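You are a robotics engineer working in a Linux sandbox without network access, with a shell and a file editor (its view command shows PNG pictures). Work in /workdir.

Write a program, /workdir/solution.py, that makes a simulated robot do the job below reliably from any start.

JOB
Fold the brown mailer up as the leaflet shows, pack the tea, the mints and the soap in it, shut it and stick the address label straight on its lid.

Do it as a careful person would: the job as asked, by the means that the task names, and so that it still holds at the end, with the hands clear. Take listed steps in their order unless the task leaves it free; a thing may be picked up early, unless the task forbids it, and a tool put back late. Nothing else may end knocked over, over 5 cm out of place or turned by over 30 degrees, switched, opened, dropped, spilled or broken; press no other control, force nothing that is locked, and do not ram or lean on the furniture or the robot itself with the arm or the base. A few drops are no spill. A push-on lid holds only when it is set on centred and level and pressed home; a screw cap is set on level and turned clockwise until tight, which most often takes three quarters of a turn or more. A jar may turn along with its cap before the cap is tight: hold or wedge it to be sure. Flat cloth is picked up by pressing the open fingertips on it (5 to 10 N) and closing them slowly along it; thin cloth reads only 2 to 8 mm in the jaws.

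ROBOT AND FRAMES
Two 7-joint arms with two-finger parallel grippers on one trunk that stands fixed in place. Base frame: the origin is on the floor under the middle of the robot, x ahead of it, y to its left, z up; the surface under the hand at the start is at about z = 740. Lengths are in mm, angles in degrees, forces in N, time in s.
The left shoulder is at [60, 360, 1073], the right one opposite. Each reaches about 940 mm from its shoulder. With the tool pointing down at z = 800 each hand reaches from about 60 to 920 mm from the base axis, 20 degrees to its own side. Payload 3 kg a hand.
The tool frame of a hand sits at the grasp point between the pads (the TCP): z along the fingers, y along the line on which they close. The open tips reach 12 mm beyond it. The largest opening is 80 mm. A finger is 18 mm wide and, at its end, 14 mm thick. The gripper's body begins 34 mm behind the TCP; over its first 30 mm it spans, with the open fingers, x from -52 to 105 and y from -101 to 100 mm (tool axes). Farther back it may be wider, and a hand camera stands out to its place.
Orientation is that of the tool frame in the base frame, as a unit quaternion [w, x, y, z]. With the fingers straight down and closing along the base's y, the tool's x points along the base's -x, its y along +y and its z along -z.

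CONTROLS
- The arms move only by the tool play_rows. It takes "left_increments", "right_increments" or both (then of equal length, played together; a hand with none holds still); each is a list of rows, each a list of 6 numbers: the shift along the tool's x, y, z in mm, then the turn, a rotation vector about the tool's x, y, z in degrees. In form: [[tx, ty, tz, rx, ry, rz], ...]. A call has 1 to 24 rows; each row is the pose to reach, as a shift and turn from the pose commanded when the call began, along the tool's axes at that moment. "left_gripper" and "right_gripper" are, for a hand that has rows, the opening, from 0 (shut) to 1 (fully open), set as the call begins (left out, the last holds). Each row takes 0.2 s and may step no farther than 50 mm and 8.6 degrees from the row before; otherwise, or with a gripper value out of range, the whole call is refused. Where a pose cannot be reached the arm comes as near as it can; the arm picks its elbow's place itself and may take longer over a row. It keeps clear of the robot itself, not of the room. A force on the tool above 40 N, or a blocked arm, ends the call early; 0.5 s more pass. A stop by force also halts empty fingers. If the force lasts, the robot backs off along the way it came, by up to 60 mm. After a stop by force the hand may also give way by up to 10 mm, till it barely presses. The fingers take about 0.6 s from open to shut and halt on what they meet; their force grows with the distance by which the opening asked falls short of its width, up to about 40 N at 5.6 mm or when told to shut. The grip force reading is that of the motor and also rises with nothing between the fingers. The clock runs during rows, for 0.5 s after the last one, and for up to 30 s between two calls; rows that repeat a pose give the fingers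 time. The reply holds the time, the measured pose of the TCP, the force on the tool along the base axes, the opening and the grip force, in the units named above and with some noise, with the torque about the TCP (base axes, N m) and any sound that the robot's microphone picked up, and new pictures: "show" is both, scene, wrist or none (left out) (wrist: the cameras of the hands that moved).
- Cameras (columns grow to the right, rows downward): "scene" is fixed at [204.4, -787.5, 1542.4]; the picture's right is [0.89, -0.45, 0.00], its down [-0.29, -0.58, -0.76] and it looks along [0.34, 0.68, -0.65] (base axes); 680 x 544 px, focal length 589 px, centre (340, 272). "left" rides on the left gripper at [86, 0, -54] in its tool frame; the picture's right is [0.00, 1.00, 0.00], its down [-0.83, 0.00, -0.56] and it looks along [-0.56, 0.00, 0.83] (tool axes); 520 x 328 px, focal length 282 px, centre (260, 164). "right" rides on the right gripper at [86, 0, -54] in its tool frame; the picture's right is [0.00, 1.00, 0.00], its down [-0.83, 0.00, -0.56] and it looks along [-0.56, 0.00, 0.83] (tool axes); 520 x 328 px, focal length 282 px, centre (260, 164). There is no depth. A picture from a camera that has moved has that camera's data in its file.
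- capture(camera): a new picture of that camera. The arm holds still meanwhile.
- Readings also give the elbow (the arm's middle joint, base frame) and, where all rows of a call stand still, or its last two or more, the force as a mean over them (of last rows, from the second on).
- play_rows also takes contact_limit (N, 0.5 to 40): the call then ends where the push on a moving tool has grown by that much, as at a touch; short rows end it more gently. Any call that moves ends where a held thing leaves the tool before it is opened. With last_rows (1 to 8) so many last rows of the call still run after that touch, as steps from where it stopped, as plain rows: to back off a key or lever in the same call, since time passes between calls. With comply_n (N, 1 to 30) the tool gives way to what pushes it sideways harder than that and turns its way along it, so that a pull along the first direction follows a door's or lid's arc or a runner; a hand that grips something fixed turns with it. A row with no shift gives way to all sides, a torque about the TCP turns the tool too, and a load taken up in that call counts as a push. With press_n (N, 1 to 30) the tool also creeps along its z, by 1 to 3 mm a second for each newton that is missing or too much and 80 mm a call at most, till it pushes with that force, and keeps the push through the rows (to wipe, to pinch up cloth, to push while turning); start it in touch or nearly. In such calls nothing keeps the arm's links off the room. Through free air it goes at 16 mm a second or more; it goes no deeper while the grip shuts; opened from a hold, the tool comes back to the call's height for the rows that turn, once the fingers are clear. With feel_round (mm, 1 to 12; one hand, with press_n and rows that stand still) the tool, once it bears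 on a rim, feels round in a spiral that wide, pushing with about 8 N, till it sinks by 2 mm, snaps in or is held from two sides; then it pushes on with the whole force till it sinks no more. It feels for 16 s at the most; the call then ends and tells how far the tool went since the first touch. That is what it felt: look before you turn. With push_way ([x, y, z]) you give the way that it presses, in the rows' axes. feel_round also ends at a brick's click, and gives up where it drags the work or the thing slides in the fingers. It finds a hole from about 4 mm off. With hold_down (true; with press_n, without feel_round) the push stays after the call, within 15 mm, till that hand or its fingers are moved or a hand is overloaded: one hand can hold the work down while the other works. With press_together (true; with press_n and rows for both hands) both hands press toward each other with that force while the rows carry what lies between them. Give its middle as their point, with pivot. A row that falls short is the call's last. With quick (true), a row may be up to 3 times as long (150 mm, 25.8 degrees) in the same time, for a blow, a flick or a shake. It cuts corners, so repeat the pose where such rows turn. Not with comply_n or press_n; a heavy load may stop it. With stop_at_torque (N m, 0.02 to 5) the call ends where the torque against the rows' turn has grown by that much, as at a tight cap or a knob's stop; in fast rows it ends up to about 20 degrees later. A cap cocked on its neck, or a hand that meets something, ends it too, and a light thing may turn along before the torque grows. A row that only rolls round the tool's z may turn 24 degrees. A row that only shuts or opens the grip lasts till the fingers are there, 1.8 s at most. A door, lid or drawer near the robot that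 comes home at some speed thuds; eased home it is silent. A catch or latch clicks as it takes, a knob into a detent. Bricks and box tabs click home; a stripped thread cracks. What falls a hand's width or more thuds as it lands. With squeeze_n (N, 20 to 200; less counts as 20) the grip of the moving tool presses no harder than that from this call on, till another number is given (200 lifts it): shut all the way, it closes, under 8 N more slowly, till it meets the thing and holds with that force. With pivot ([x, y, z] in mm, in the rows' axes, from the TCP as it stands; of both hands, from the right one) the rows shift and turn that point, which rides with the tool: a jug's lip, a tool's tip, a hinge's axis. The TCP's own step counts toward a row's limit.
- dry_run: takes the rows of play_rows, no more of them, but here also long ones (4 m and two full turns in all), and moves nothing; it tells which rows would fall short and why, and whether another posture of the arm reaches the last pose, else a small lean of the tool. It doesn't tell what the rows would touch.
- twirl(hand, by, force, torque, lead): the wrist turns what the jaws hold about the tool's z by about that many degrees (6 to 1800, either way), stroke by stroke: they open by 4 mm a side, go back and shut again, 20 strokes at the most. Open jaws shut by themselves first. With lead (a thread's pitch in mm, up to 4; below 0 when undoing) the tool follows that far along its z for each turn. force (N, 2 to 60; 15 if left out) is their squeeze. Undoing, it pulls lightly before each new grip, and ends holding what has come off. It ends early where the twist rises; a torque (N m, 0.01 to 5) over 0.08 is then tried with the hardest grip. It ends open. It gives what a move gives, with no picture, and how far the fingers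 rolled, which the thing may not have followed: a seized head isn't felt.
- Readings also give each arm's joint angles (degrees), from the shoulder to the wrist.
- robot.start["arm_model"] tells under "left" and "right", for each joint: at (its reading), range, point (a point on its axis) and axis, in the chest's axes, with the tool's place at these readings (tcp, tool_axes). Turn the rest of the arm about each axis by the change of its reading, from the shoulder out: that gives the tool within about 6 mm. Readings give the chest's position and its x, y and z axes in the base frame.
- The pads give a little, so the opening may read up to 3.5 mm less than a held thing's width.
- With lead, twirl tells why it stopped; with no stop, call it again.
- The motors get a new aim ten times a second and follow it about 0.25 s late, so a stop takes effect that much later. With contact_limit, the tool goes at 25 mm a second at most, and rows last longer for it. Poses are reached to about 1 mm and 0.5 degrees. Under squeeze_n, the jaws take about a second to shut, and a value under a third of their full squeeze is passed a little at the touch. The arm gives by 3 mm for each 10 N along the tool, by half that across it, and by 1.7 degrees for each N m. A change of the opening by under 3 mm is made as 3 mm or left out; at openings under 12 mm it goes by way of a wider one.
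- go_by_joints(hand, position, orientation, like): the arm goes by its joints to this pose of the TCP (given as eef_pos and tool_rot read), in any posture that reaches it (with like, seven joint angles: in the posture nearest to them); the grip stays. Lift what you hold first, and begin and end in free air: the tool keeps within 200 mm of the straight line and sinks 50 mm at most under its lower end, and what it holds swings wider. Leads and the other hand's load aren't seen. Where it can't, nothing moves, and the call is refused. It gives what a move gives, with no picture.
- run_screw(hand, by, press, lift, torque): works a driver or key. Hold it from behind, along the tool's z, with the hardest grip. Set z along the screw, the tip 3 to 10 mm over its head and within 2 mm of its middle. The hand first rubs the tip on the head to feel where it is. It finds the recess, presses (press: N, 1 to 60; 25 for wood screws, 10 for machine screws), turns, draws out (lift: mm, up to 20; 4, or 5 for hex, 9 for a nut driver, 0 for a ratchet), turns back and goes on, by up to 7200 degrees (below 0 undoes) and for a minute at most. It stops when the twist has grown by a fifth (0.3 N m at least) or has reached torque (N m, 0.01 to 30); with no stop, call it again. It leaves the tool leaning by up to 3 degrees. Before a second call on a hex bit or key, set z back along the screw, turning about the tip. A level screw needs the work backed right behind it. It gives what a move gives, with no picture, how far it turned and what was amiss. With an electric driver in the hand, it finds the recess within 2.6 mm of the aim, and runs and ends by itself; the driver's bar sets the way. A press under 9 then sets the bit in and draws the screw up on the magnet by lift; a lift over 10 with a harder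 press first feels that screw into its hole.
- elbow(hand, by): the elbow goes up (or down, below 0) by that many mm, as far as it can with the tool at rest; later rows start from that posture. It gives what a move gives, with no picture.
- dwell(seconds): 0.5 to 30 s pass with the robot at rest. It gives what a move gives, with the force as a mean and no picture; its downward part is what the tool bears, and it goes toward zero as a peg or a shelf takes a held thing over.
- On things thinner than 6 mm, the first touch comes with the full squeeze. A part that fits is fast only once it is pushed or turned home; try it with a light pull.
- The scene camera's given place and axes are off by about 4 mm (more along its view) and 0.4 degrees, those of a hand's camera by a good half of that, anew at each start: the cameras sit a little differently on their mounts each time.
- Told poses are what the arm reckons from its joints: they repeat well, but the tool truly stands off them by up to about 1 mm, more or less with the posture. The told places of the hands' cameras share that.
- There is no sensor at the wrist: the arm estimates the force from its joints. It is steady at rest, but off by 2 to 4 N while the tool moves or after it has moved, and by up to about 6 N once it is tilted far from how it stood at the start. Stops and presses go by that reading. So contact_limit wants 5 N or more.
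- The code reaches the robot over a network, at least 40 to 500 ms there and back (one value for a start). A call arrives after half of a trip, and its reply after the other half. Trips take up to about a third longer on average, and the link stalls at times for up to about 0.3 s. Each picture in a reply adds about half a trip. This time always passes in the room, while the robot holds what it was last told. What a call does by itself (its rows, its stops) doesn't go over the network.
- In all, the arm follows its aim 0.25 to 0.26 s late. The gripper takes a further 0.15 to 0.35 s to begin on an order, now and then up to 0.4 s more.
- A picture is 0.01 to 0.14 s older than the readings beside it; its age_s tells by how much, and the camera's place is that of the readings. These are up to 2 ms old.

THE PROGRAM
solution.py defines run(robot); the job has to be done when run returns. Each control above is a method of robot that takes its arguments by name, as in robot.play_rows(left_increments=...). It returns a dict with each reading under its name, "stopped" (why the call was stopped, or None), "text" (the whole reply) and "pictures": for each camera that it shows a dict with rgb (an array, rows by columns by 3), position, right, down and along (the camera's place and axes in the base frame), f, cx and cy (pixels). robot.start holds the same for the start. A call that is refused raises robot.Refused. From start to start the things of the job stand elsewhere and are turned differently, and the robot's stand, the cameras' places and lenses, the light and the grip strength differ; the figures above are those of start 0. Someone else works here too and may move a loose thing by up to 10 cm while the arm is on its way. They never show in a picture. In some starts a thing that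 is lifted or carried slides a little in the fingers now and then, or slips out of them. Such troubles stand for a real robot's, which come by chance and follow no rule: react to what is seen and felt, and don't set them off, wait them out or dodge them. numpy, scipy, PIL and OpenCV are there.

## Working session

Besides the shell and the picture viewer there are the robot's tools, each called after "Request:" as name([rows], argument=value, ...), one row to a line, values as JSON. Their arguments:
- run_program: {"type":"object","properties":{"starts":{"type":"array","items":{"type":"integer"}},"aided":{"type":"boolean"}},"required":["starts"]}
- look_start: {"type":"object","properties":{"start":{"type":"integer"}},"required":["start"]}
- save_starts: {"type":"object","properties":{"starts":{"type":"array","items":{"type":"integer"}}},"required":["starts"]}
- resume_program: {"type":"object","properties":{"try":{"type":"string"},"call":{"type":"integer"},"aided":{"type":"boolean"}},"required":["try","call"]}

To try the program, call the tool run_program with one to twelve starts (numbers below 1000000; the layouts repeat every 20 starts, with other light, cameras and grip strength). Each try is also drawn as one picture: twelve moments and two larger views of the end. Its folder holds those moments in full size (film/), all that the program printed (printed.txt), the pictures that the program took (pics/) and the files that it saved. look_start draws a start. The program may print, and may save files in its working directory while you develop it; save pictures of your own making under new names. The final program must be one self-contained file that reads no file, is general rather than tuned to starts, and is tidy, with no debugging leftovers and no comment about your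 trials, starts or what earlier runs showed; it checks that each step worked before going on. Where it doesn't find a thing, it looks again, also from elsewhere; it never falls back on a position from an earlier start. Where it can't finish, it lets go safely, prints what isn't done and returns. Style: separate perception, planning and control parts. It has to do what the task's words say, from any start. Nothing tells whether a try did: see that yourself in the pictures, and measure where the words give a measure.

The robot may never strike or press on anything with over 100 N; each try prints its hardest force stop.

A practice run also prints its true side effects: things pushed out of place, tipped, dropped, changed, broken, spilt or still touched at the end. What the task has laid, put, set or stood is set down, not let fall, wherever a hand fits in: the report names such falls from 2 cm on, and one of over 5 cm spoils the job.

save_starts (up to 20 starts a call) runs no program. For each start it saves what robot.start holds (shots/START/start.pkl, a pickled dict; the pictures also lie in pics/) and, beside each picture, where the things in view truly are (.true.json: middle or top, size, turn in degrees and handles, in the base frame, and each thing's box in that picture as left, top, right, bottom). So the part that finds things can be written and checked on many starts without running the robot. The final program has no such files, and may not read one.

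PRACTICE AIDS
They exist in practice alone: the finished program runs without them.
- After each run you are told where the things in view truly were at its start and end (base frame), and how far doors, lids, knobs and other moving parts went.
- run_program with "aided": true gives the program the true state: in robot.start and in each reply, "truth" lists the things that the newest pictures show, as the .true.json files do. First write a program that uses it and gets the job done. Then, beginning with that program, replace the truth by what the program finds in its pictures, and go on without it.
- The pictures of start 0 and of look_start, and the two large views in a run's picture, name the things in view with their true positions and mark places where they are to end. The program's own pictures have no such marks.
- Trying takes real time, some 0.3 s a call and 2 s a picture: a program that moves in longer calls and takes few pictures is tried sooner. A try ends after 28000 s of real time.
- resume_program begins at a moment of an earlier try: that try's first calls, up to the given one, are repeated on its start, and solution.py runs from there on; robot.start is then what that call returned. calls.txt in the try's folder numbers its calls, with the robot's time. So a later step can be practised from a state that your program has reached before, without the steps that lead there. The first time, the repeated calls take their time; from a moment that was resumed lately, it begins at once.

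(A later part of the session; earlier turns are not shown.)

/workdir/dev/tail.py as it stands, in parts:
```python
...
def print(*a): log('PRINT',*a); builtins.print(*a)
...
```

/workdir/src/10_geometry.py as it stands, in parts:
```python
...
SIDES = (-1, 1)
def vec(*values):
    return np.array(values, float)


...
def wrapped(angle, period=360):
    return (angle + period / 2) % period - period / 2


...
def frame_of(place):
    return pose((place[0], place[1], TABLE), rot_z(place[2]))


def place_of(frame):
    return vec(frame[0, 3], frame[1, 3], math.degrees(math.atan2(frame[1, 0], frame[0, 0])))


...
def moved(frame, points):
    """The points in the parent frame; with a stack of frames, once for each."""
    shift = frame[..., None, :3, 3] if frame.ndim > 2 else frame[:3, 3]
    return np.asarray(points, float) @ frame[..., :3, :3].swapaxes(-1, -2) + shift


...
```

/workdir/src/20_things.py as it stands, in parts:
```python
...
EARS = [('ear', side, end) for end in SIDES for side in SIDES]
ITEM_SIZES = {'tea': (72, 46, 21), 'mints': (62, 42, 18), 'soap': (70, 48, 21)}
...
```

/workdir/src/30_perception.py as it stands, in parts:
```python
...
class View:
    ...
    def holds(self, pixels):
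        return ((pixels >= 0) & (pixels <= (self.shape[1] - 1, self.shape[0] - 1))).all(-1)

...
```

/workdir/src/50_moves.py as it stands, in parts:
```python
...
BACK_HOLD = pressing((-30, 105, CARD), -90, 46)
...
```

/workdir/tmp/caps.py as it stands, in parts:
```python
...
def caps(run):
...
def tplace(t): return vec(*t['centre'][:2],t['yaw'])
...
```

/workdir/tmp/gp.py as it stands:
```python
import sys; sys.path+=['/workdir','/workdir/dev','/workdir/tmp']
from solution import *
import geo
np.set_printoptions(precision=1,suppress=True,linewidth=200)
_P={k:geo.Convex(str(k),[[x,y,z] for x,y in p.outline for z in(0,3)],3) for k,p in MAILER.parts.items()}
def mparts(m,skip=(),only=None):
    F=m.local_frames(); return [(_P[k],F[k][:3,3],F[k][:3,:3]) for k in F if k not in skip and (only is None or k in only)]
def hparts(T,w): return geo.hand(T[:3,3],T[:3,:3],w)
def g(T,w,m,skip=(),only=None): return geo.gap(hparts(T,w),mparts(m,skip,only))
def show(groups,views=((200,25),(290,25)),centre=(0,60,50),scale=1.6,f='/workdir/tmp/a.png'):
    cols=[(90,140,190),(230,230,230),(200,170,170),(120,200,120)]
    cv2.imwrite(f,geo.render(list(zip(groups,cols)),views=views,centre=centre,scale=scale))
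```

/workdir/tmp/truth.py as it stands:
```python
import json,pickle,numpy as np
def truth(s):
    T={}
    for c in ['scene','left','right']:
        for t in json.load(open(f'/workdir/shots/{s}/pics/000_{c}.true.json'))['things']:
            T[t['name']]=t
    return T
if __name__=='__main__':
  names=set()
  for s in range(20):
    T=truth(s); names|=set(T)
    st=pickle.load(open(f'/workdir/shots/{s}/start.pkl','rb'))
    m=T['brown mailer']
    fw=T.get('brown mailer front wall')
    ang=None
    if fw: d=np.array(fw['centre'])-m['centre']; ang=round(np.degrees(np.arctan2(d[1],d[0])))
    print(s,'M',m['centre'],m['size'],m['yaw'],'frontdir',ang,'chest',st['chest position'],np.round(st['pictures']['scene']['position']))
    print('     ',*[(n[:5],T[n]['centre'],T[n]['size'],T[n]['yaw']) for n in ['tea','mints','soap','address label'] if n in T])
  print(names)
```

Request:
resume_program(try="064_start9", call=148, aided=true)

```text
start 9: the program ran to its end; ended at 929 s after 290 calls; force stops 1, the hardest at 40 N; side effects: none; picture: runs/065_start9/film.png
truly, at the start (base frame, mm): brown mailer middle [424.0, -83.0, 741.0], turned -100.0 degrees; tea middle [649.0, 225.0, 750.0], turned 138.0 degrees; brown mailer inside top [428.0, -83.0, 743.0], turned -100.0 degrees; mints middle [349.0, 289.0, 749.0], turned -126.0 degrees; soap middle [568.0, 356.0, 750.0], turned -34.0 degrees; address label middle [539.0, -387.0, 815.0], turned -125.0 degrees; brown mailer left inner wall middle [460.0, 121.0, 741.0], turned to 0.0 degrees (shut 90.0, open 0.0); brown mailer left wall top middle [453.0, 87.0, 741.0], turned to 0.0 degrees (shut 90.0, open 0.0); brown mailer left outer wall middle [447.0, 51.0, 741.0], turned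 to 0.0 degrees (shut 90.0, open 0.0); brown mailer left back ear middle [537.0, 27.0, 741.0], turned to 0.0 degrees (shut 90.0, open 0.0); brown mailer right lid wing middle [588.0, -229.0, 741.0], turned to 0.0 degrees (shut 90.0, open 0.0); brown mailer left front ear middle [354.0, 59.0, 741.0], turned to -0.0 degrees (shut 90.0, open 0.0); brown mailer lid middle [607.0, -115.0, 741.0], turned to -0.0 degrees (shut 90.0, open 0.0); brown mailer tuck flap middle [695.0, -130.0, 741.0], turned to -0.0 degrees (shut 90.0, open 0.0); label feeder middle [573.0, -411.0, 777.0], turned -125.0 degrees; brown mailer right back ear middle [493.0, -224.0, 741.0], turned to 0.0 degrees (shut 90.0, open 0.0)
truly, at the end (base frame, mm): brown mailer middle [497.0, -36.0, 741.0], turned -9.0 degrees; address label middle [539.0, -387.0, 815.0], turned -125.0 degrees; label feeder middle [573.0, -411.0, 777.0], turned -125.0 degrees; brown mailer tuck flap middle [487.0, -94.0, 791.0], turned to 95.8 degrees (shut 90.0, open 0.0)
truly, parts that move: brown mailer left inner wall turns from 90 (shut) to 0 (open) degrees: 0 at the start, 0 to 101.2 on the way, 100 at the end; brown mailer left wall top turns from 90 (shut) to 0 (open) degrees: 0 at the start, 0 to 99.5 on the way, 79.2 at the end; brown mailer left outer wall turns from 90 (shut) to 0 (open) degrees: 0 at the start, 0 to 90.4 on the way, 89.7 at the end; brown mailer left back ear turns from 90 (shut) to 0 (open) degrees: 0 at the start, 0 to 172 on the way, 89.6 at the end; brown mailer right lid wing turns from 90 (shut) to 0 (open) degrees: 0 at the start, 0 to 172 on the way, 88.9 at the end; brown mailer left front ear turns from 90 (shut) to 0 (open) degrees: -0 at the start, -0 to 172 on the way, 89.6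 at the end; brown mailer lid turns from 90 (shut) to 0 (open) degrees: -0 at the start, -0.4 to 83.2 on the way, 82.8 at the end; brown mailer tuck flap turns from 90 (shut) to 0 (open) degrees: -0 at the start, -0 to 101.5 on the way, 95.8 at the end
pack the tea, mints, soap: the tea is not in the jaws
not done: shut the lid
not done: take the label
not done: stick the label on
```

```bash
cd /workdir; ./lg 065 190; sed -n '20,30p;100,105p' tmp/top.txt
```

```text
--- 065_start9
== raise_walls #148 t=0 real=0
  slide #148 right merit 24 [439.8 -81.4 -70.1] -> [360.  -0. -90.]
  #160 look [359.2  -2.6 -90.1] base err [-0.8 -0.6 -0.5] yaw -0.1 rfe=101/? rbe=92/? lfe=90/? lbe=92/?
  plan -1 ['right', 'left', 'right', 'left'] [359.2  -2.6 -90.1]
  #177 square [362.3  -2.5 -90.2] back err [-1.3  0.3 -0.1] yaw -0.2 fw=84/85.9 bw=86/87.7 rfe=101/88.8
   #192 play_rows stopped in row 2 (left hand): the held thing left the tool; the commanded pose is now the measured one
   #196 play_rows heard: click, click
  #204 look [360.3  -5.6 -89.6] back err [-0.2 -2.1  0. ] yaw 0.4 rfe=101/88.8
== lock_second_side #204 t=436 real=194
  plan 1 ['left', 'right'] [360.3  -5.6 -89.6]
   #223 play_rows heard: click, click
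  #231 look [359.2  -5.8 -89.8] back err [-0.3 -1.5  0. ] yaw 0.2 rfe=101/89.6
== fold_wing #231 t=489 real=268
  plan -1 ['right', 'left'] [359.2  -5.8 -89.8]
  #255 look [359.6  -5.  -90. ] back err [ 0.1 -1.   0. ] yaw 0.0 rfe=101/89.6 llw=92/?
== fold_wing #255 t=538 real=331
  plan 1 ['left', 'right'] [359.6  -5.  -90. ]
  #279 look [360.   -4.9 -89.8] back err [-0.5 -0.7  0. ] yaw 0.2 rfe=101/89.6 rlw=93/?
== set_upright #279 t=585 real=391
  plan -1 ['left'] [360.   -4.9 -89.8]
  #293 look [469.7  -5.8 -89.6] base err [-0.3 -0.8  0.5] yaw -0.6 rlw=93/88.6
== pack_item #293 t=614 real=425
  plan tea ['left'] [469.7  -5.8 -89.6]
PRINT pack the tea, mints, soap: the tea is not in the jaws
  #305 look [469.4  -6.  -89.3] base err [-0.6 -1.   0.5] yaw -0.3 rlw=93/88.6
== pack_item #305 t=634 real=442
  plan tea ['left'] [469.4  -6.  -89.3]
  picked #313 tea left [649.8 316.5 -44.4] [649.0, 318.0, 861.0] 136.0 44.9
  plan tea ['left'] [469.4  -6.  -89.3]
  #325 look [469.5  -5.8 -89.7] base err [-0.5 -0.8  0.5] yaw -0.7 rlw=93/88.6
== pack_item #325 t=672 real=483
  plan mints ['left'] [469.5  -5.8 -89.7]
  picked #333 mints left [ 348.8  287.4 -125.6] [349.0, 288.0, 859.0] -126.0 41.6
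  plan mints ['left'] [469.5  -5.8 -89.7]
  #345 look [469.8  -5.7 -89.6] base err [-0.2 -0.7  0.5] yaw -0.6 rlw=93/88.6
== pack_item #345 t=707 real=520
  plan soap ['left'] [469.8  -5.7 -89.6]
  picked #352 soap left [568.8 354.5 -33.6] [568.0, 356.0, 861.0] -34.0 47.7
  plan soap ['left'] [469.8  -5.7 -89.6]
  #364 look [469.5  -5.8 -89.6] base err [-0.5 -0.8  0.5] yaw -0.6 rlw=93/88.6
== shut_lid #364 t=743 real=558
  slide #364 right merit 15 [469.5  -5.8 -89.6] -> [500. -20. -10.]
  #377 look [499.1 -19.2  -9.9] base err [-0.9 -1.2  0.5] yaw 0.1 
  plan lid ['left', 'right'] [499.1 -19.2  -9.9]
  #402 look [498.7 -27.1  -9.9] base err [-1.3 -2.1  0.5] yaw 0.1 l=84/? tf=89/?
== shut_lid #402 t=846 real=714
  plan lid ['left', 'right'] [498.7 -27.1  -9.9]
  #419 look [496.7 -32.7  -9.1] base err [-1.3 -1.7  0.5] yaw -0.1 l=84/? tf=71/96.1
== shut_lid #419 t=887 real=751
  plan lid ['left', 'right'] [496.7 -32.7  -9.1]
  #436 look [495.9 -38.1  -9.2] base err [-1.1 -2.1  0.5] yaw -0.2 l=84/? tf=95/95.8
PRINT not done: shut the lid
PRINT not done: take the label
PRINT not done: stick the label on
END #436 t=927 real=789
    brown mailer [497.0, -36.0, 741.0] -9.0 0 [740.0, 743.0]
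    inside -9.0
    tuck flap [487.0, -94.0, 791.0] 95.8
    address label [539.0, -387.0, 815.0] -125.0 0 [814.0, 816.0]
    tea [447.0, -39.0, 753.0] 80.0 0 [743.0, 764.0]
    mints [546.0, -72.0, 752.0] 81.0 0 [743.0, 761.0]
    soap [495.0, -55.0, 753.0] -103.0 0 [743.0, 764.0]
    4 root       0 -20       0      0      0 I   0.0   0.0   0:00.00 kworker/R+
  PID USER      PR  NI    VIRT    RES    SHR S  %CPU  %MEM     TIME+ COMMAND
    1 root      10 -10   65520  13524  10140 S   0.0   0.3   1:11.61 process_a+
    2 root      20   0       0      0      0 S   0.0   0.0   0:00.00 kthreadd
    3 root      20   0       0      0      0 S   0.0   0.0   0:00.00 pool_work+
    4 root       0 -20       0      0      0 I   0.0   0.0   0:00.00 kworker/R+
  PID USER      PR  NI    VIRT    RES    SHR S  %CPU  %MEM     TIME+ COMMAND
    1 root      10 -10   65520  13524  10140 S   5.0   0.3   1:11.64 process_a+
 6004 agent     20   0  398112  85036  45524 S   5.0   2.1   0:00.27 python3.13
    2 root      20   0       0      0      0 S   0.0   0.0   0:00.00 kthreadd
    3 root      20   0       0      0      0 S   0.0   0.0   0:00.00 pool_work+
    4 root       0 -20       0      0      0 I   0.0   0.0   0:00.00 kworker/R+
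  PID USER      PR  NI    VIRT    RES    SHR S  %CPU  %MEM     TIME+ COMMAND
    1 root      10 -10   65520  13524  10140 S   0.0   0.3   1:12.00 process_a+
    2 root      20   0       0      0      0 S   0.0   0.0   0:00.00 kthreadd
    3 root      20   0       0      0      0 S   0.0   0.0   0:00.00 pool_work+
    4 root       0 -20       0      0      0 I   0.0   0.0   0:00.00 kworker/R+
```

View /workdir/runs/065_start9/film.png

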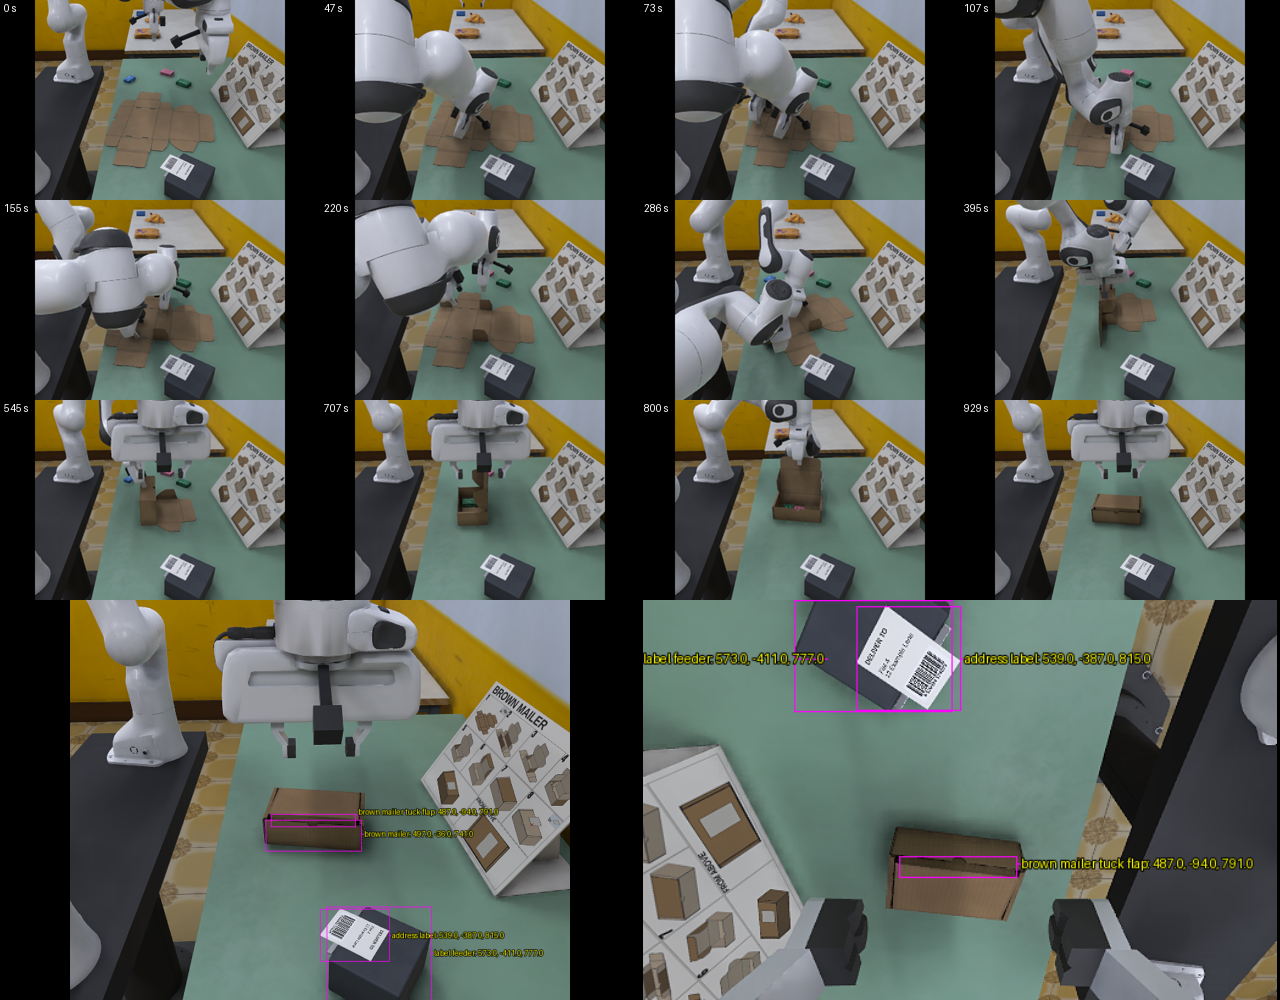

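```bash
cd /workdir; awk '($1>=294 && $1<=303) || ($1>=378 && $1<=416)' runs/065*/moves.txt | cut -c1-130
```

```text
294 go_b l rows=0 p=[650.7, 223.8, 870.0] F=[0.2, -1.8, 1.6] w=35.5 g=0.1 oF=[-1.3, 0.2, -1.2] q=[-29, 43, 50, 103, -41, 66, -182]
295 play l rows=1 p=[650.5, 222.8, 869.6] F=[-1.2, -1.5, -0.6] w=67.5 g=0.0 oF=[-1.4, 0.2, -1.2] q=[-29, 43, 50, 103, -41, 65, -18
297 play l rows=3 p=[651.9, 221.6, 789.9] F=[-0.2, -0.9, 0.8] w=67.5 g=0.0 oF=[-2.8, 0.1, -0.6] q=[-24, 51, 44, 101, -47, 60, -180
298 play l rows=5 p=[651.6, 221.6, 759.9] F=[0.2, -1.1, 0.6] w=67.5 g=0.0 oF=[-2.9, 0.4, -0.7] q=[-23, 54, 42, 100, -48, 57, -179]
299 play l rows=4 p=[651.6, 221.5, 759.7] F=[0.3, -1.6, 0.6] w=0.0 g=24.6 oF=[-2.6, 0.5, -0.7] q=[-23, 54, 42, 100, -48, 57, -179]
300 play l rows=3 p=[651.6, 221.5, 759.7] F=[0.2, -1.6, 0.5] w=12.0 g=0.0 oF=[-2.8, 0.5, -0.6] q=[-23, 54, 42, 100, -48, 57, -179]
301 play l rows=4 p=[660.0, 213.3, 818.6] F=[-1.2, -0.8, 0.0] w=12.0 g=0.1 oF=[-2.4, 0.7, -0.3] q=[-24, 49, 45, 100, -44, 62, -181
302 play l rows=8 p=[660.0, 213.2, 970.0] F=[-0.5, -1.2, 1.1] w=12.0 g=0.2 oF=[-1.5, 0.0, -0.4] q=[-30, 36, 55, 98, -34, 75, -187]
303 go_b l rows=0 p=[488.3, 382.5, 1128.7] F=[0.7, -0.6, -0.6] w=12.0 g=0.1 oF=[-0.2, 0.0, -0.1] q=[-2, -23, 0, 134, 0, 69, -93]
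378 go_b l rows=0 p=[519.8, 96.7, 915.2] F=[1.0, -1.5, 2.9] w=56.7 g=0.0 oF=[-0.5, -2.8, -1.0] q=[-45, 37, 59, 131, 60, 49, 40]
380 play l rows=6 p=[514.8, 72.0, 795.1] F=[0.9, -1.5, 2.2] w=79.7 g=0.2 oF=[-0.5, -1.9, -2.0] q=[-34, 54, 49, 124, 58, 41, 30]
381 play l rows=4 p=[511.8, 57.3, 795.3] F=[1.7, -1.2, 2.7] w=79.7 g=0.1 oF=[-0.3, -2.0, -2.1] q=[-32, 55, 50, 124, 59, 39, 30]
382 go_b r rows=0 p=[536.6, -471.4, 1080.5] F=[-1.9, -1.2, -0.8] w=35.5 g=0.0 oF=[1.4, -2.1, 4.1] q=[32, 1, -53, 115, 20, 84, -31]
383 go_b r rows=0 p=[589.3, -232.7, 1022.5] F=[-1.0, -2.1, -0.2] w=35.5 g=0.1 oF=[1.2, -1.3, 2.7] q=[71, 23, -69, 110, 34, 80, -4]
384 go_b r rows=0 p=[509.5, 41.7, 1035.7] F=[-0.3, 0.4, -2.5] w=35.5 g=0.1 oF=[1.2, -2.4, 2.1] q=[109, 42, -82, 106, 44, 73, 24]
385 play r rows=5 p=[510.4, 40.9, 976.7] F=[-1.9, -2.0, -1.2] w=39.5 g=0.0 oF=[1.1, -2.2, 2.2] q=[107, 45, -77, 110, 48, 67, 21]
386 play r rows=4 p=[509.1, 41.1, 977.0] F=[-1.4, -1.6, -1.7] w=2.9 g=30.6 oF=[1.2, -2.3, 2.2] q=[107, 45, -77, 110, 48, 67, 21]
387 play r rows=24 p=[499.5, -19.9, 917.9] F=[-1.5, -3.3, 5.7] w=2.9 g=31.2 oF=[2.1, -1.1, 3.3] q=[67, 38, -45, 140, 137, 110, -63
388 play r rows=24 p=[486.7, -93.4, 890.1] F=[-2.5, -3.9, 0.2] w=2.9 g=30.6 oF=[1.3, -0.5, 3.4] q=[67, 38, -53, 145, 127, 108, -65
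389 play r rows=6 p=[494.5, -48.0, 936.8] F=[-1.8, -1.4, -1.3] w=2.9 g=31.4 oF=[0.6, -0.9, 3.8] q=[92, 23, -70, 143, 116, 72, -52]
390 play r rows=4 p=[494.4, -48.2, 936.7] F=[-1.0, -1.8, -2.1] w=39.9 g=0.0 oF=[0.5, -1.6, 3.9] q=[92, 23, -70, 143, 116, 72, -52]
391 play r rows=1 p=[486.9, -88.9, 952.9] F=[-1.0, -2.0, 0.4] w=39.9 g=0.0 oF=[1.1, 0.1, 3.0] q=[97, 16, -79, 146, 108, 70, -54]
392 play r rows=10 p=[501.2, -11.7, 973.4] F=[0.3, 0.3, 0.3] w=55.9 g=0.0 oF=[1.7, -1.1, 3.1] q=[112, 46, -84, 118, 51, 67, 14]
393 play r rows=24 p=[495.3, -45.9, 875.8] F=[-1.0, -1.7, 1.6] w=56.2 g=0.8 oF=[1.8, 1.0, 3.5] q=[106, 43, -72, 129, 69, 51, -2]
394 play r rows=24 p=[492.9, -59.0, 840.7] F=[-3.2, -0.9, 2.8] w=55.8 g=0.1 oF=[0.1, -0.6, 3.8] q=[104, 52, -69, 126, 62, 54, 5]
395 play r rows=7 p=[492.4, -62.7, 829.5] F=[-6.5, -2.2, 30.8] w=55.2 g=0.0 oF=[0.2, -0.5, 3.7] q=[103, 52, -68, 126, 62, 53, 5]
396 play r rows=7 p=[491.5, -64.0, 887.8] F=[-1.2, 0.6, -2.4] w=55.9 g=0.0 oF=[0.4, -0.9, 3.7] q=[109, 50, -76, 126, 55, 59, 9]
397 play l rows=6 p=[519.0, 95.8, 915.5] F=[1.3, -1.4, 2.0] w=79.7 g=0.1 oF=[-1.2, 0.4, -2.6] q=[-45, 36, 59, 131, 61, 50, 39]
398 go_b l rows=0 p=[487.8, 383.2, 1128.3] F=[0.2, -0.8, -0.5] w=79.7 g=0.0 oF=[-1.8, 0.4, -1.2] q=[-3, -23, 0, 134, 0, 69, -93]
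399 go_b r rows=0 p=[529.1, -142.4, 988.4] F=[0.0, -0.3, -0.5] w=55.9 g=0.2 oF=[1.0, -1.4, -0.5] q=[54, 5, -32, 125, 14, 58, -50]
400 go_b r rows=0 p=[488.0, -382.7, 1128.7] F=[-1.0, 0.1, -1.7] w=55.9 g=0.0 oF=[0.2, -1.0, -0.7] q=[-2, -23, -1, 134, 0, 69, -93]
403 go_b l rows=0 p=[519.4, 88.1, 915.2] F=[0.7, -0.7, 1.9] w=79.7 g=0.1 oF=[-0.2, 0.0, -1.3] q=[-44, 37, 59, 131, 61, 49, 39]
405 play l rows=6 p=[513.7, 64.6, 795.4] F=[0.4, -3.3, 2.4] w=79.7 g=0.1 oF=[0.2, -1.3, -2.2] q=[-33, 55, 49, 124, 58, 40, 30]
406 play l rows=4 p=[511.5, 49.9, 795.0] F=[1.2, -0.5, 2.9] w=79.7 g=0.1 oF=[0.6, -1.3, -1.6] q=[-32, 56, 50, 124, 60, 38, 30]
407 go_b r rows=0 p=[534.9, -204.0, 981.0] F=[-0.2, -1.6, -0.2] w=55.9 g=0.0 oF=[2.4, -1.3, 2.6] q=[49, 9, -37, 121, 21, 71, -35]
408 go_b r rows=0 p=[509.0, 33.6, 1036.6] F=[0.5, 0.3, 1.2] w=55.9 g=0.1 oF=[2.2, -1.3, 2.4] q=[110, 41, -83, 108, 42, 72, 24]
409 play r rows=3 p=[499.7, -18.7, 972.6] F=[-1.4, 1.5, 1.0] w=55.9 g=0.0 oF=[2.3, -1.9, 1.9] q=[112, 40, -82, 120, 46, 62, 17]
410 play r rows=24 p=[494.4, -52.8, 874.2] F=[-0.3, -0.5, -0.6] w=55.9 g=0.0 oF=[1.9, -2.2, 3.0] q=[103, 37, -68, 131, 64, 46, 0]
411 play r rows=24 p=[491.2, -66.0, 838.5] F=[-0.9, -0.8, -0.5] w=55.9 g=0.1 oF=[2.5, -0.7, 2.6] q=[101, 46, -66, 127, 57, 50, 8]
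412 play r rows=7 p=[491.0, -68.9, 829.0] F=[-9.4, -0.5, 34.2] w=55.2 g=0.0 oF=[2.5, -0.7, 2.3] q=[100, 47, -64, 127, 58, 49, 7]
413 play r rows=7 p=[490.4, -71.4, 886.0] F=[-1.2, -0.5, -2.3] w=55.9 g=0.0 oF=[1.8, -1.3, 1.9] q=[107, 44, -74, 128, 50, 55, 11]
414 play l rows=6 p=[518.7, 88.8, 915.3] F=[1.5, -1.0, 3.3] w=79.7 g=0.1 oF=[-2.2, -0.4, -1.2] q=[-44, 37, 60, 131, 61, 48, 39]
415 go_b l rows=0 p=[487.4, 383.2, 1128.4] F=[-0.5, -2.2, -0.6] w=79.7 g=0.1 oF=[-2.7, 0.0, -1.7] q=[-2, -23, -1, 134, 0, 69, -93]
416 go_b r rows=0 p=[490.5, -196.0, 915.4] F=[-0.4, -2.5, -2.7] w=55.9 g=0.0 oF=[-0.2, -1.5, -0.4] q=[50, 10, -35, 131, 24, 61, -4
```

```bash
cd /workdir/tmp; cat > e1.py <<'E'
from caps import *
C=caps('065'); M=None
for n,cam,p,T in C:
    if 'brown mailer' in T: M=frame_of(tplace(T['brown mailer']))
    if n>293 and M is not None:
        o=''
        for k in ITEM_SIZES:
            if k in T:
                L=moved(np.linalg.inv(M),vec(*T[k]['centre']))
                if abs(L[:2]).max()<110: o+=' %s %s y%.0f t%s'%(k,L,wrapped(T[k]['yaw']-place_of(M)[2],180),T[k].get('tilt'))
        if o: print(n,cam[0],o)
E
python e1.py; awk '($1>=310 && $1<=365)' ../runs/065*/moves.txt | cut -c1-90
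```

```text
316 r  tea [-48.  -57.2 189. ] y-90 t12
321 l  tea [-48.1  -7.2  13. ] y-90 t0
324 l  tea [-48.1  -7.2  13. ] y-90 t0
325 r  tea [-48.1  -7.2  13. ] y-90 t0
329 l  tea [-48.1  -7.2  13. ] y-90 t0
336 r  tea [-48.1  -7.2  13. ] y-90 t0 mints [ 51.  -59.9 188. ] y89 t12
341 l  tea [-48.1  -7.2  13. ] y-90 t0 mints [ 52.8 -10.9  12. ] y-90 t0
344 l  tea [-48.1  -7.2  13. ] y-90 t0 mints [ 52.8 -10.9  12. ] y-90 t0
345 r  tea [-48.1  -7.2  13. ] y-90 t0 mints [ 52.8 -10.9  12. ] y-90 t0
348 l  tea [-48.1  -7.2  13. ] y-90 t0 mints [ 52.8 -10.9  12. ] y-90 t0
355 r  tea [-48.1  -7.2  13. ] y-90 t0 mints [ 52.8 -10.9  12. ] y-90 t0 soap [  3.  -58.1 199. ] y89 t0
360 l  tea [-48.1  -7.2  13. ] y-90 t0 mints [ 52.8 -10.9  12. ] y-90 t0 soap [ 1.9 -8.  13. ] y89 t0
363 l  tea [-48.1  -7.2  13. ] y-90 t0 mints [ 52.8 -10.9  12. ] y-90 t0 soap [ 1.9 -8.  13. ] y89 t0
364 r  tea [-48.1  -7.2  13. ] y-90 t0 mints [ 52.8 -10.9  12. ] y-90 t0 soap [ 1.9 -8.  13. ] y89 t0
367 l  tea [-48.1  -7.2  13. ] y-90 t0 mints [ 52.8 -10.9  12. ] y-90 t0 soap [ 1.9 -8.  13. ] y89 t0
376 l  tea [-47.9 -10.5  13. ] y-90 t0 mints [ 53.7 -28.1  12. ] y-89 t0 soap [  1.2 -18.1  13. ] y86 t0
377 r  tea [-47.9 -10.5  13. ] y-90 t0 mints [ 53.7 -28.1  12. ] y-89 t0 soap [  1.2 -18.1  13. ] y86 t0
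379 r  tea [-47.9 -10.5  13. ] y-90 t0 mints [ 53.7 -28.1  12. ] y-89 t0 soap [  1.2 -18.1  13. ] y86 t0
401 l  tea [-47.9 -10.5  13. ] y89 t0 mints [ 54.7 -27.9  12. ] y-90 t0 soap [  0.2 -18.2  13. ] y86 t0
402 r  tea [-47.9 -10.5  13. ] y89 t0 mints [ 54.7 -27.9  12. ] y-90 t0 soap [  0.2 -18.2  13. ] y86 t0
404 r  tea [-47.9 -10.5  13. ] y89 t0 mints [ 54.7 -27.9  12. ] y-90 t0 soap [  0.2 -18.2  13. ] y86 t0
418 l  tea [-48.9 -10.8  13. ] y89 t0 mints [ 54.  -27.9  12. ] y-90 t0 soap [  0.8 -18.1  13. ] y86 t0
419 r  tea [-48.9 -10.8  13. ] y89 t0 mints [ 54.  -27.9  12. ] y-90 t0 soap [  0.8 -18.1  13. ] y86 t0
421 r  tea [-48.9 -10.8  13. ] y89 t0 mints [ 54.  -27.9  12. ] y-90 t0 soap [  0.8 -18.1  13. ] y86 t0
435 l  tea [-48.9 -10.8  13. ] y89 t0 mints [ 54.  -27.9  12. ] y-90 t0 soap [  1.  -19.1  13. ] y86 t0
436 r  tea [-48.9 -10.8  13. ] y89 t0 mints [ 54.  -27.9  12. ] y-90 t0 soap [  1.  -19.1  13. ] y86 t0
437 l  tea [-48.9 -10.8  13. ] y89 t0 mints [ 54.  -27.9  12. ] y-90 t0 soap [  1.  -19.1  13. ] y86 t0
438 r  tea [-48.9 -10.8  13. ] y89 t0 mints [ 54.  -27.9  12. ] y-90 t0 soap [  1.  -19.1  13. ] y86 t0
310 play l rows=3 p=[651.4, 314.3, 790.0] F=[-0.1, -1.7, 0.2] w=67.9 g=0.0 oF=[1.1, -2.6, 
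311 play l rows=5 p=[651.5, 314.7, 759.8] F=[-0.2, -1.6, 0.5] w=67.9 g=0.1 oF=[1.2, -2.4, 
312 play l rows=4 p=[651.5, 314.7, 759.7] F=[-0.2, -1.4, 0.7] w=44.9 g=17.7 oF=[1.3, -2.4,
313 play l rows=5 p=[651.5, 315.0, 869.8] F=[0.2, -0.9, -2.3] w=44.9 g=17.9 oF=[1.2, -2.3,
314 go_b l rows=0 p=[537.5, -75.5, 1266.1] F=[0.4, -0.8, 1.9] w=44.9 g=18.0 oF=[-0.5, -3.0
315 go_b l rows=0 p=[408.5, 40.0, 938.4] F=[0.3, -2.5, -0.4] w=44.9 g=17.9 oF=[-1.0, -2.1,
317 play l rows=9 p=[455.5, 37.8, 777.5] F=[1.0, -1.6, -0.2] w=44.9 g=17.3 oF=[-0.7, -0.3,
318 play l rows=6 p=[457.9, 39.4, 768.9] F=[-0.7, -2.2, 0.1] w=44.9 g=17.3 oF=[-0.7, 0.0, 
319 play l rows=4 p=[457.9, 39.4, 769.0] F=[-0.4, -2.2, 0.6] w=53.8 g=0.0 oF=[-0.6, 0.0, -
320 play l rows=11 p=[408.4, 39.9, 939.1] F=[1.6, -1.6, -2.0] w=53.8 g=0.0 oF=[-1.9, -0.1,
322 go_b l rows=0 p=[416.4, 213.2, 931.9] F=[0.1, -1.6, -0.1] w=53.8 g=0.0 oF=[-1.8, 0.4, 
323 go_b l rows=0 p=[487.9, 382.2, 1128.3] F=[-0.4, -2.1, -0.6] w=53.8 g=0.0 oF=[-1.4, -0.
326 go_b l rows=0 p=[409.6, 240.3, 1057.0] F=[1.3, -0.3, 1.4] w=53.8 g=0.0 oF=[-0.2, 1.0, 
327 go_b l rows=0 p=[350.0, 289.7, 866.6] F=[0.9, -2.0, 0.0] w=53.8 g=0.0 oF=[-0.8, 1.0, -
328 play l rows=1 p=[349.8, 288.3, 866.9] F=[0.4, -1.2, 0.2] w=63.8 g=0.0 oF=[-0.3, 0.5, -
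330 play l rows=3 p=[350.3, 289.4, 787.1] F=[-0.9, -0.8, -0.7] w=63.8 g=0.1 oF=[-0.1, 0.8,
331 play l rows=5 p=[350.0, 288.9, 757.3] F=[0.4, -1.4, -0.4] w=63.8 g=0.0 oF=[0.0, 1.0, -
332 play l rows=4 p=[350.0, 288.8, 757.3] F=[0.6, -1.5, -0.5] w=41.6 g=18.2 oF=[-0.1, 0.8,
333 play l rows=5 p=[349.9, 289.1, 867.1] F=[0.8, -1.2, -0.2] w=41.6 g=18.7 oF=[-0.7, 0.6,
334 go_b l rows=0 p=[401.8, 114.2, 983.5] F=[-0.4, 0.0, -0.8] w=41.6 g=18.4 oF=[-0.9, -0.7
335 go_b l rows=0 p=[409.2, -55.7, 935.8] F=[0.2, -0.4, -0.2] w=41.6 g=18.5 oF=[-0.7, 0.1,
337 play l rows=9 p=[456.7, -52.6, 774.6] F=[0.3, -1.7, -0.5] w=41.6 g=18.3 oF=[-0.5, 0.2,
338 play l rows=6 p=[458.6, -54.8, 766.8] F=[0.5, -1.9, 3.3] w=41.6 g=18.6 oF=[-0.4, 0.5, 
339 play l rows=4 p=[458.7, -54.8, 766.9] F=[0.5, -0.8, 4.3] w=50.6 g=0.0 oF=[-0.4, 0.5, -
340 play l rows=11 p=[409.3, -54.9, 935.3] F=[1.9, -0.5, -0.1] w=50.6 g=0.1 oF=[-0.4, -0.1
342 go_b l rows=0 p=[537.4, 99.7, 1168.7] F=[2.6, -2.3, -0.1] w=50.6 g=0.2 oF=[-0.7, 0.4, 
343 go_b l rows=0 p=[488.2, 383.0, 1128.4] F=[-1.1, -0.7, 0.0] w=50.6 g=0.1 oF=[-1.7, 0.4,
346 go_b l rows=0 p=[569.7, 352.8, 870.2] F=[0.3, -1.3, 0.2] w=50.6 g=0.0 oF=[-2.9, -1.1, 
347 play l rows=1 p=[568.2, 353.2, 869.2] F=[-0.3, -1.1, 2.0] w=69.5 g=0.2 oF=[-3.0, -1.3,
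349 play l rows=3 p=[570.7, 353.5, 789.4] F=[0.3, -1.8, 0.4] w=69.5 g=0.1 oF=[-3.3, -1.3, 
350 play l rows=5 p=[570.2, 353.4, 759.3] F=[-0.3, -1.0, 0.7] w=69.5 g=0.2 oF=[-3.3, -1.6,
351 play l rows=4 p=[570.2, 353.5, 759.4] F=[-0.6, -0.8, 0.8] w=47.7 g=19.0 oF=[-3.2, -1.5
352 play l rows=5 p=[570.2, 353.7, 869.9] F=[0.6, -0.1, -1.1] w=47.7 g=18.4 oF=[-1.6, -1.2
353 go_b l rows=0 p=[535.4, -101.9, 1201.8] F=[0.8, -1.2, 0.2] w=47.7 g=18.9 oF=[-2.1, -1.
354 go_b l rows=0 p=[409.4, -8.6, 948.0] F=[1.1, -1.8, -1.5] w=47.7 g=18.7 oF=[-2.3, -1.4,
356 play l rows=9 p=[457.0, -8.3, 787.4] F=[1.0, -0.9, -1.1] w=47.7 g=19.0 oF=[-1.7, -0.7,
357 play l rows=6 p=[458.8, -7.3, 777.6] F=[-0.1, -1.3, -0.8] w=47.7 g=18.4 oF=[-1.7, -0.8
358 play l rows=4 p=[458.8, -7.3, 777.6] F=[0.0, -1.1, -0.7] w=56.7 g=0.0 oF=[-1.9, -0.6, 
359 play l rows=10 p=[409.3, -8.5, 948.1] F=[1.7, -1.3, 0.3] w=56.7 g=0.0 oF=[-0.7, -1.0, 
361 go_b l rows=0 p=[447.5, 184.6, 962.1] F=[0.5, -0.6, -0.5] w=56.7 g=0.2 oF=[-0.4, -0.5,
362 go_b l rows=0 p=[488.4, 382.6, 1128.4] F=[0.7, -0.7, -0.5] w=56.7 g=0.0 oF=[-0.6, -0.4
365 go_b r rows=0 p=[442.1, -78.4, 1024.5] F=[-0.2, -0.4, -3.0] w=79.8 g=0.1 oF=[0.0, -1.2
```

```bash
cd /workdir; awk '($1>=365 && $1<=377)' runs/065*/moves.txt | cut -c1-140; grep -n "" runs/065*/calls.txt | sed -n 364,378p; ls runs/065*/film; ./mont 065 "" 3 0.8 -30:-21; python - <<'E'
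import sys; sys.path+=['/workdir/tmp']
from gp import *
from lays import UP
for hold,w in holds(UP): print(g(hold,w,UP,skip=[(k,s) for k in('wall','rim','lining') for s in SIDES]),g(hold,10,UP,skip=[(k,s) for k in('wall','rim','lining') for s in SIDES]+EARS))
E
```

```text
365 go_b r rows=0 p=[442.1, -78.4, 1024.5] F=[-0.2, -0.4, -3.0] w=79.8 g=0.1 oF=[0.0, -1.2, 0.0] q=[40, -13, -3, 142, 0, 42, 3]
366 go_b r rows=0 p=[389.2, 93.8, 904.7] F=[-1.0, -0.3, -2.0] w=79.8 g=0.1 oF=[-0.8, -2.2, 1.0] q=[96, 17, -40, 132, -14, 24, 71]
368 play r rows=7 p=[426.7, 94.1, 801.4] F=[0.1, -0.2, -1.8] w=36.5 g=0.1 oF=[0.2, -2.3, -0.5] q=[83, 34, -29, 127, -6, 12, 65]
369 play r rows=4 p=[426.6, 94.1, 801.3] F=[0.2, 0.4, -1.8] w=9.5 g=19.0 oF=[0.2, -2.1, -0.6] q=[83, 34, -29, 127, -6, 12, 65]
370 play r rows=24 p=[353.0, 18.0, 801.4] F=[-0.4, -1.2, -2.1] w=9.5 g=18.8 oF=[0.9, -1.2, -0.7] q=[55, 23, -11, 148, -39, -14, 27]
371 play r rows=10 p=[394.7, -43.8, 801.2] F=[-1.2, 0.6, 0.5] w=9.5 g=20.0 oF=[-0.5, -1.7, 0.0] q=[-8, 29, 34, 146, -63, -2, 4]
372 play r rows=4 p=[394.6, -43.8, 801.2] F=[-0.8, -0.6, -0.5] w=35.5 g=0.0 oF=[-0.7, -1.6, 0.1] q=[-7, 29, 33, 146, -63, -2, 4]
373 play r rows=5 p=[388.4, -80.9, 904.4] F=[-0.5, 0.7, -1.7] w=35.5 g=0.1 oF=[-0.9, -0.7, -0.5] q=[-65, 29, 90, 157, -46, 16, -15]
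374 go_b r rows=0 p=[482.5, -302.3, 889.6] F=[0.4, 0.5, -3.6] w=35.5 g=0.0 oF=[-0.4, -0.7, -0.3] q=[-34, 3, 45, 145, -23, 42, -54]
375 go_b r rows=0 p=[487.8, -382.8, 1128.6] F=[0.4, -1.4, -1.9] w=35.5 g=0.0 oF=[0.1, -0.6, 0.1] q=[-2, -23, -1, 134, 0, 69, -93]
364:364 743.1 s capture
365:365 759.1 s go_by_joints
366:366 761.5 s go_by_joints
367:367 761.6 s capture
368:368 763.8 s play_rows
369:369 766.4 s play_rows
370:370 771.8 s play_rows
371:371 774.4 s play_rows
372:372 776.4 s play_rows
373:373 778.0 s play_rows
374:374 780.2 s go_by_joints
375:375 782.2 s go_by_joints
376:376 782.3 s capture
377:377 782.5 s capture
378:378 787.4 s go_by_joints
00_0s.png
01_47s.png
02_73s.png
03_107s.png
04_155s.png
05_220s.png
06_286s.png
07_395s.png
08_545s.png
09_707s.png
10_800s.png
11_929s.png
(5.9, 'shank', 'front') (5.9, 'shank', 'front')
(5.9, 'shank', 'front') (5.9, 'shank', 'front')
```

```bash
cd /workdir/tmp; cat > e1.py <<'E'
from caps import *
C=caps('065')
for n,cam,p,T in C:
    if 276<n<312 and 'tea' in T: print(n,cam,T['tea']['centre'],T['tea']['yaw'])
E
python e1.py; sed -n 292,300p ../runs/065*/calls.txt
```

```text
278 left [649.0, 225.0, 750.0] 138.0
279 right [649.0, 225.0, 750.0] 138.0
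282 right [649.0, 225.0, 750.0] 138.0
292 left [649.0, 225.0, 750.0] 138.0
293 right [649.0, 225.0, 750.0] 138.0
296 left [649.0, 225.0, 750.0] 138.0
304 left [650.0, 318.0, 750.0] 137.0
305 right [650.0, 318.0, 750.0] 137.0
309 left [650.0, 318.0, 750.0] 137.0
292 613.5 s capture
293 613.7 s capture
294 618.4 s go_by_joints
295 619.7 s play_rows
296 619.8 s capture
297 621.2 s play_rows
298 622.8 s play_rows
299 626.4 s play_rows
300 627.8 s play_rows
```

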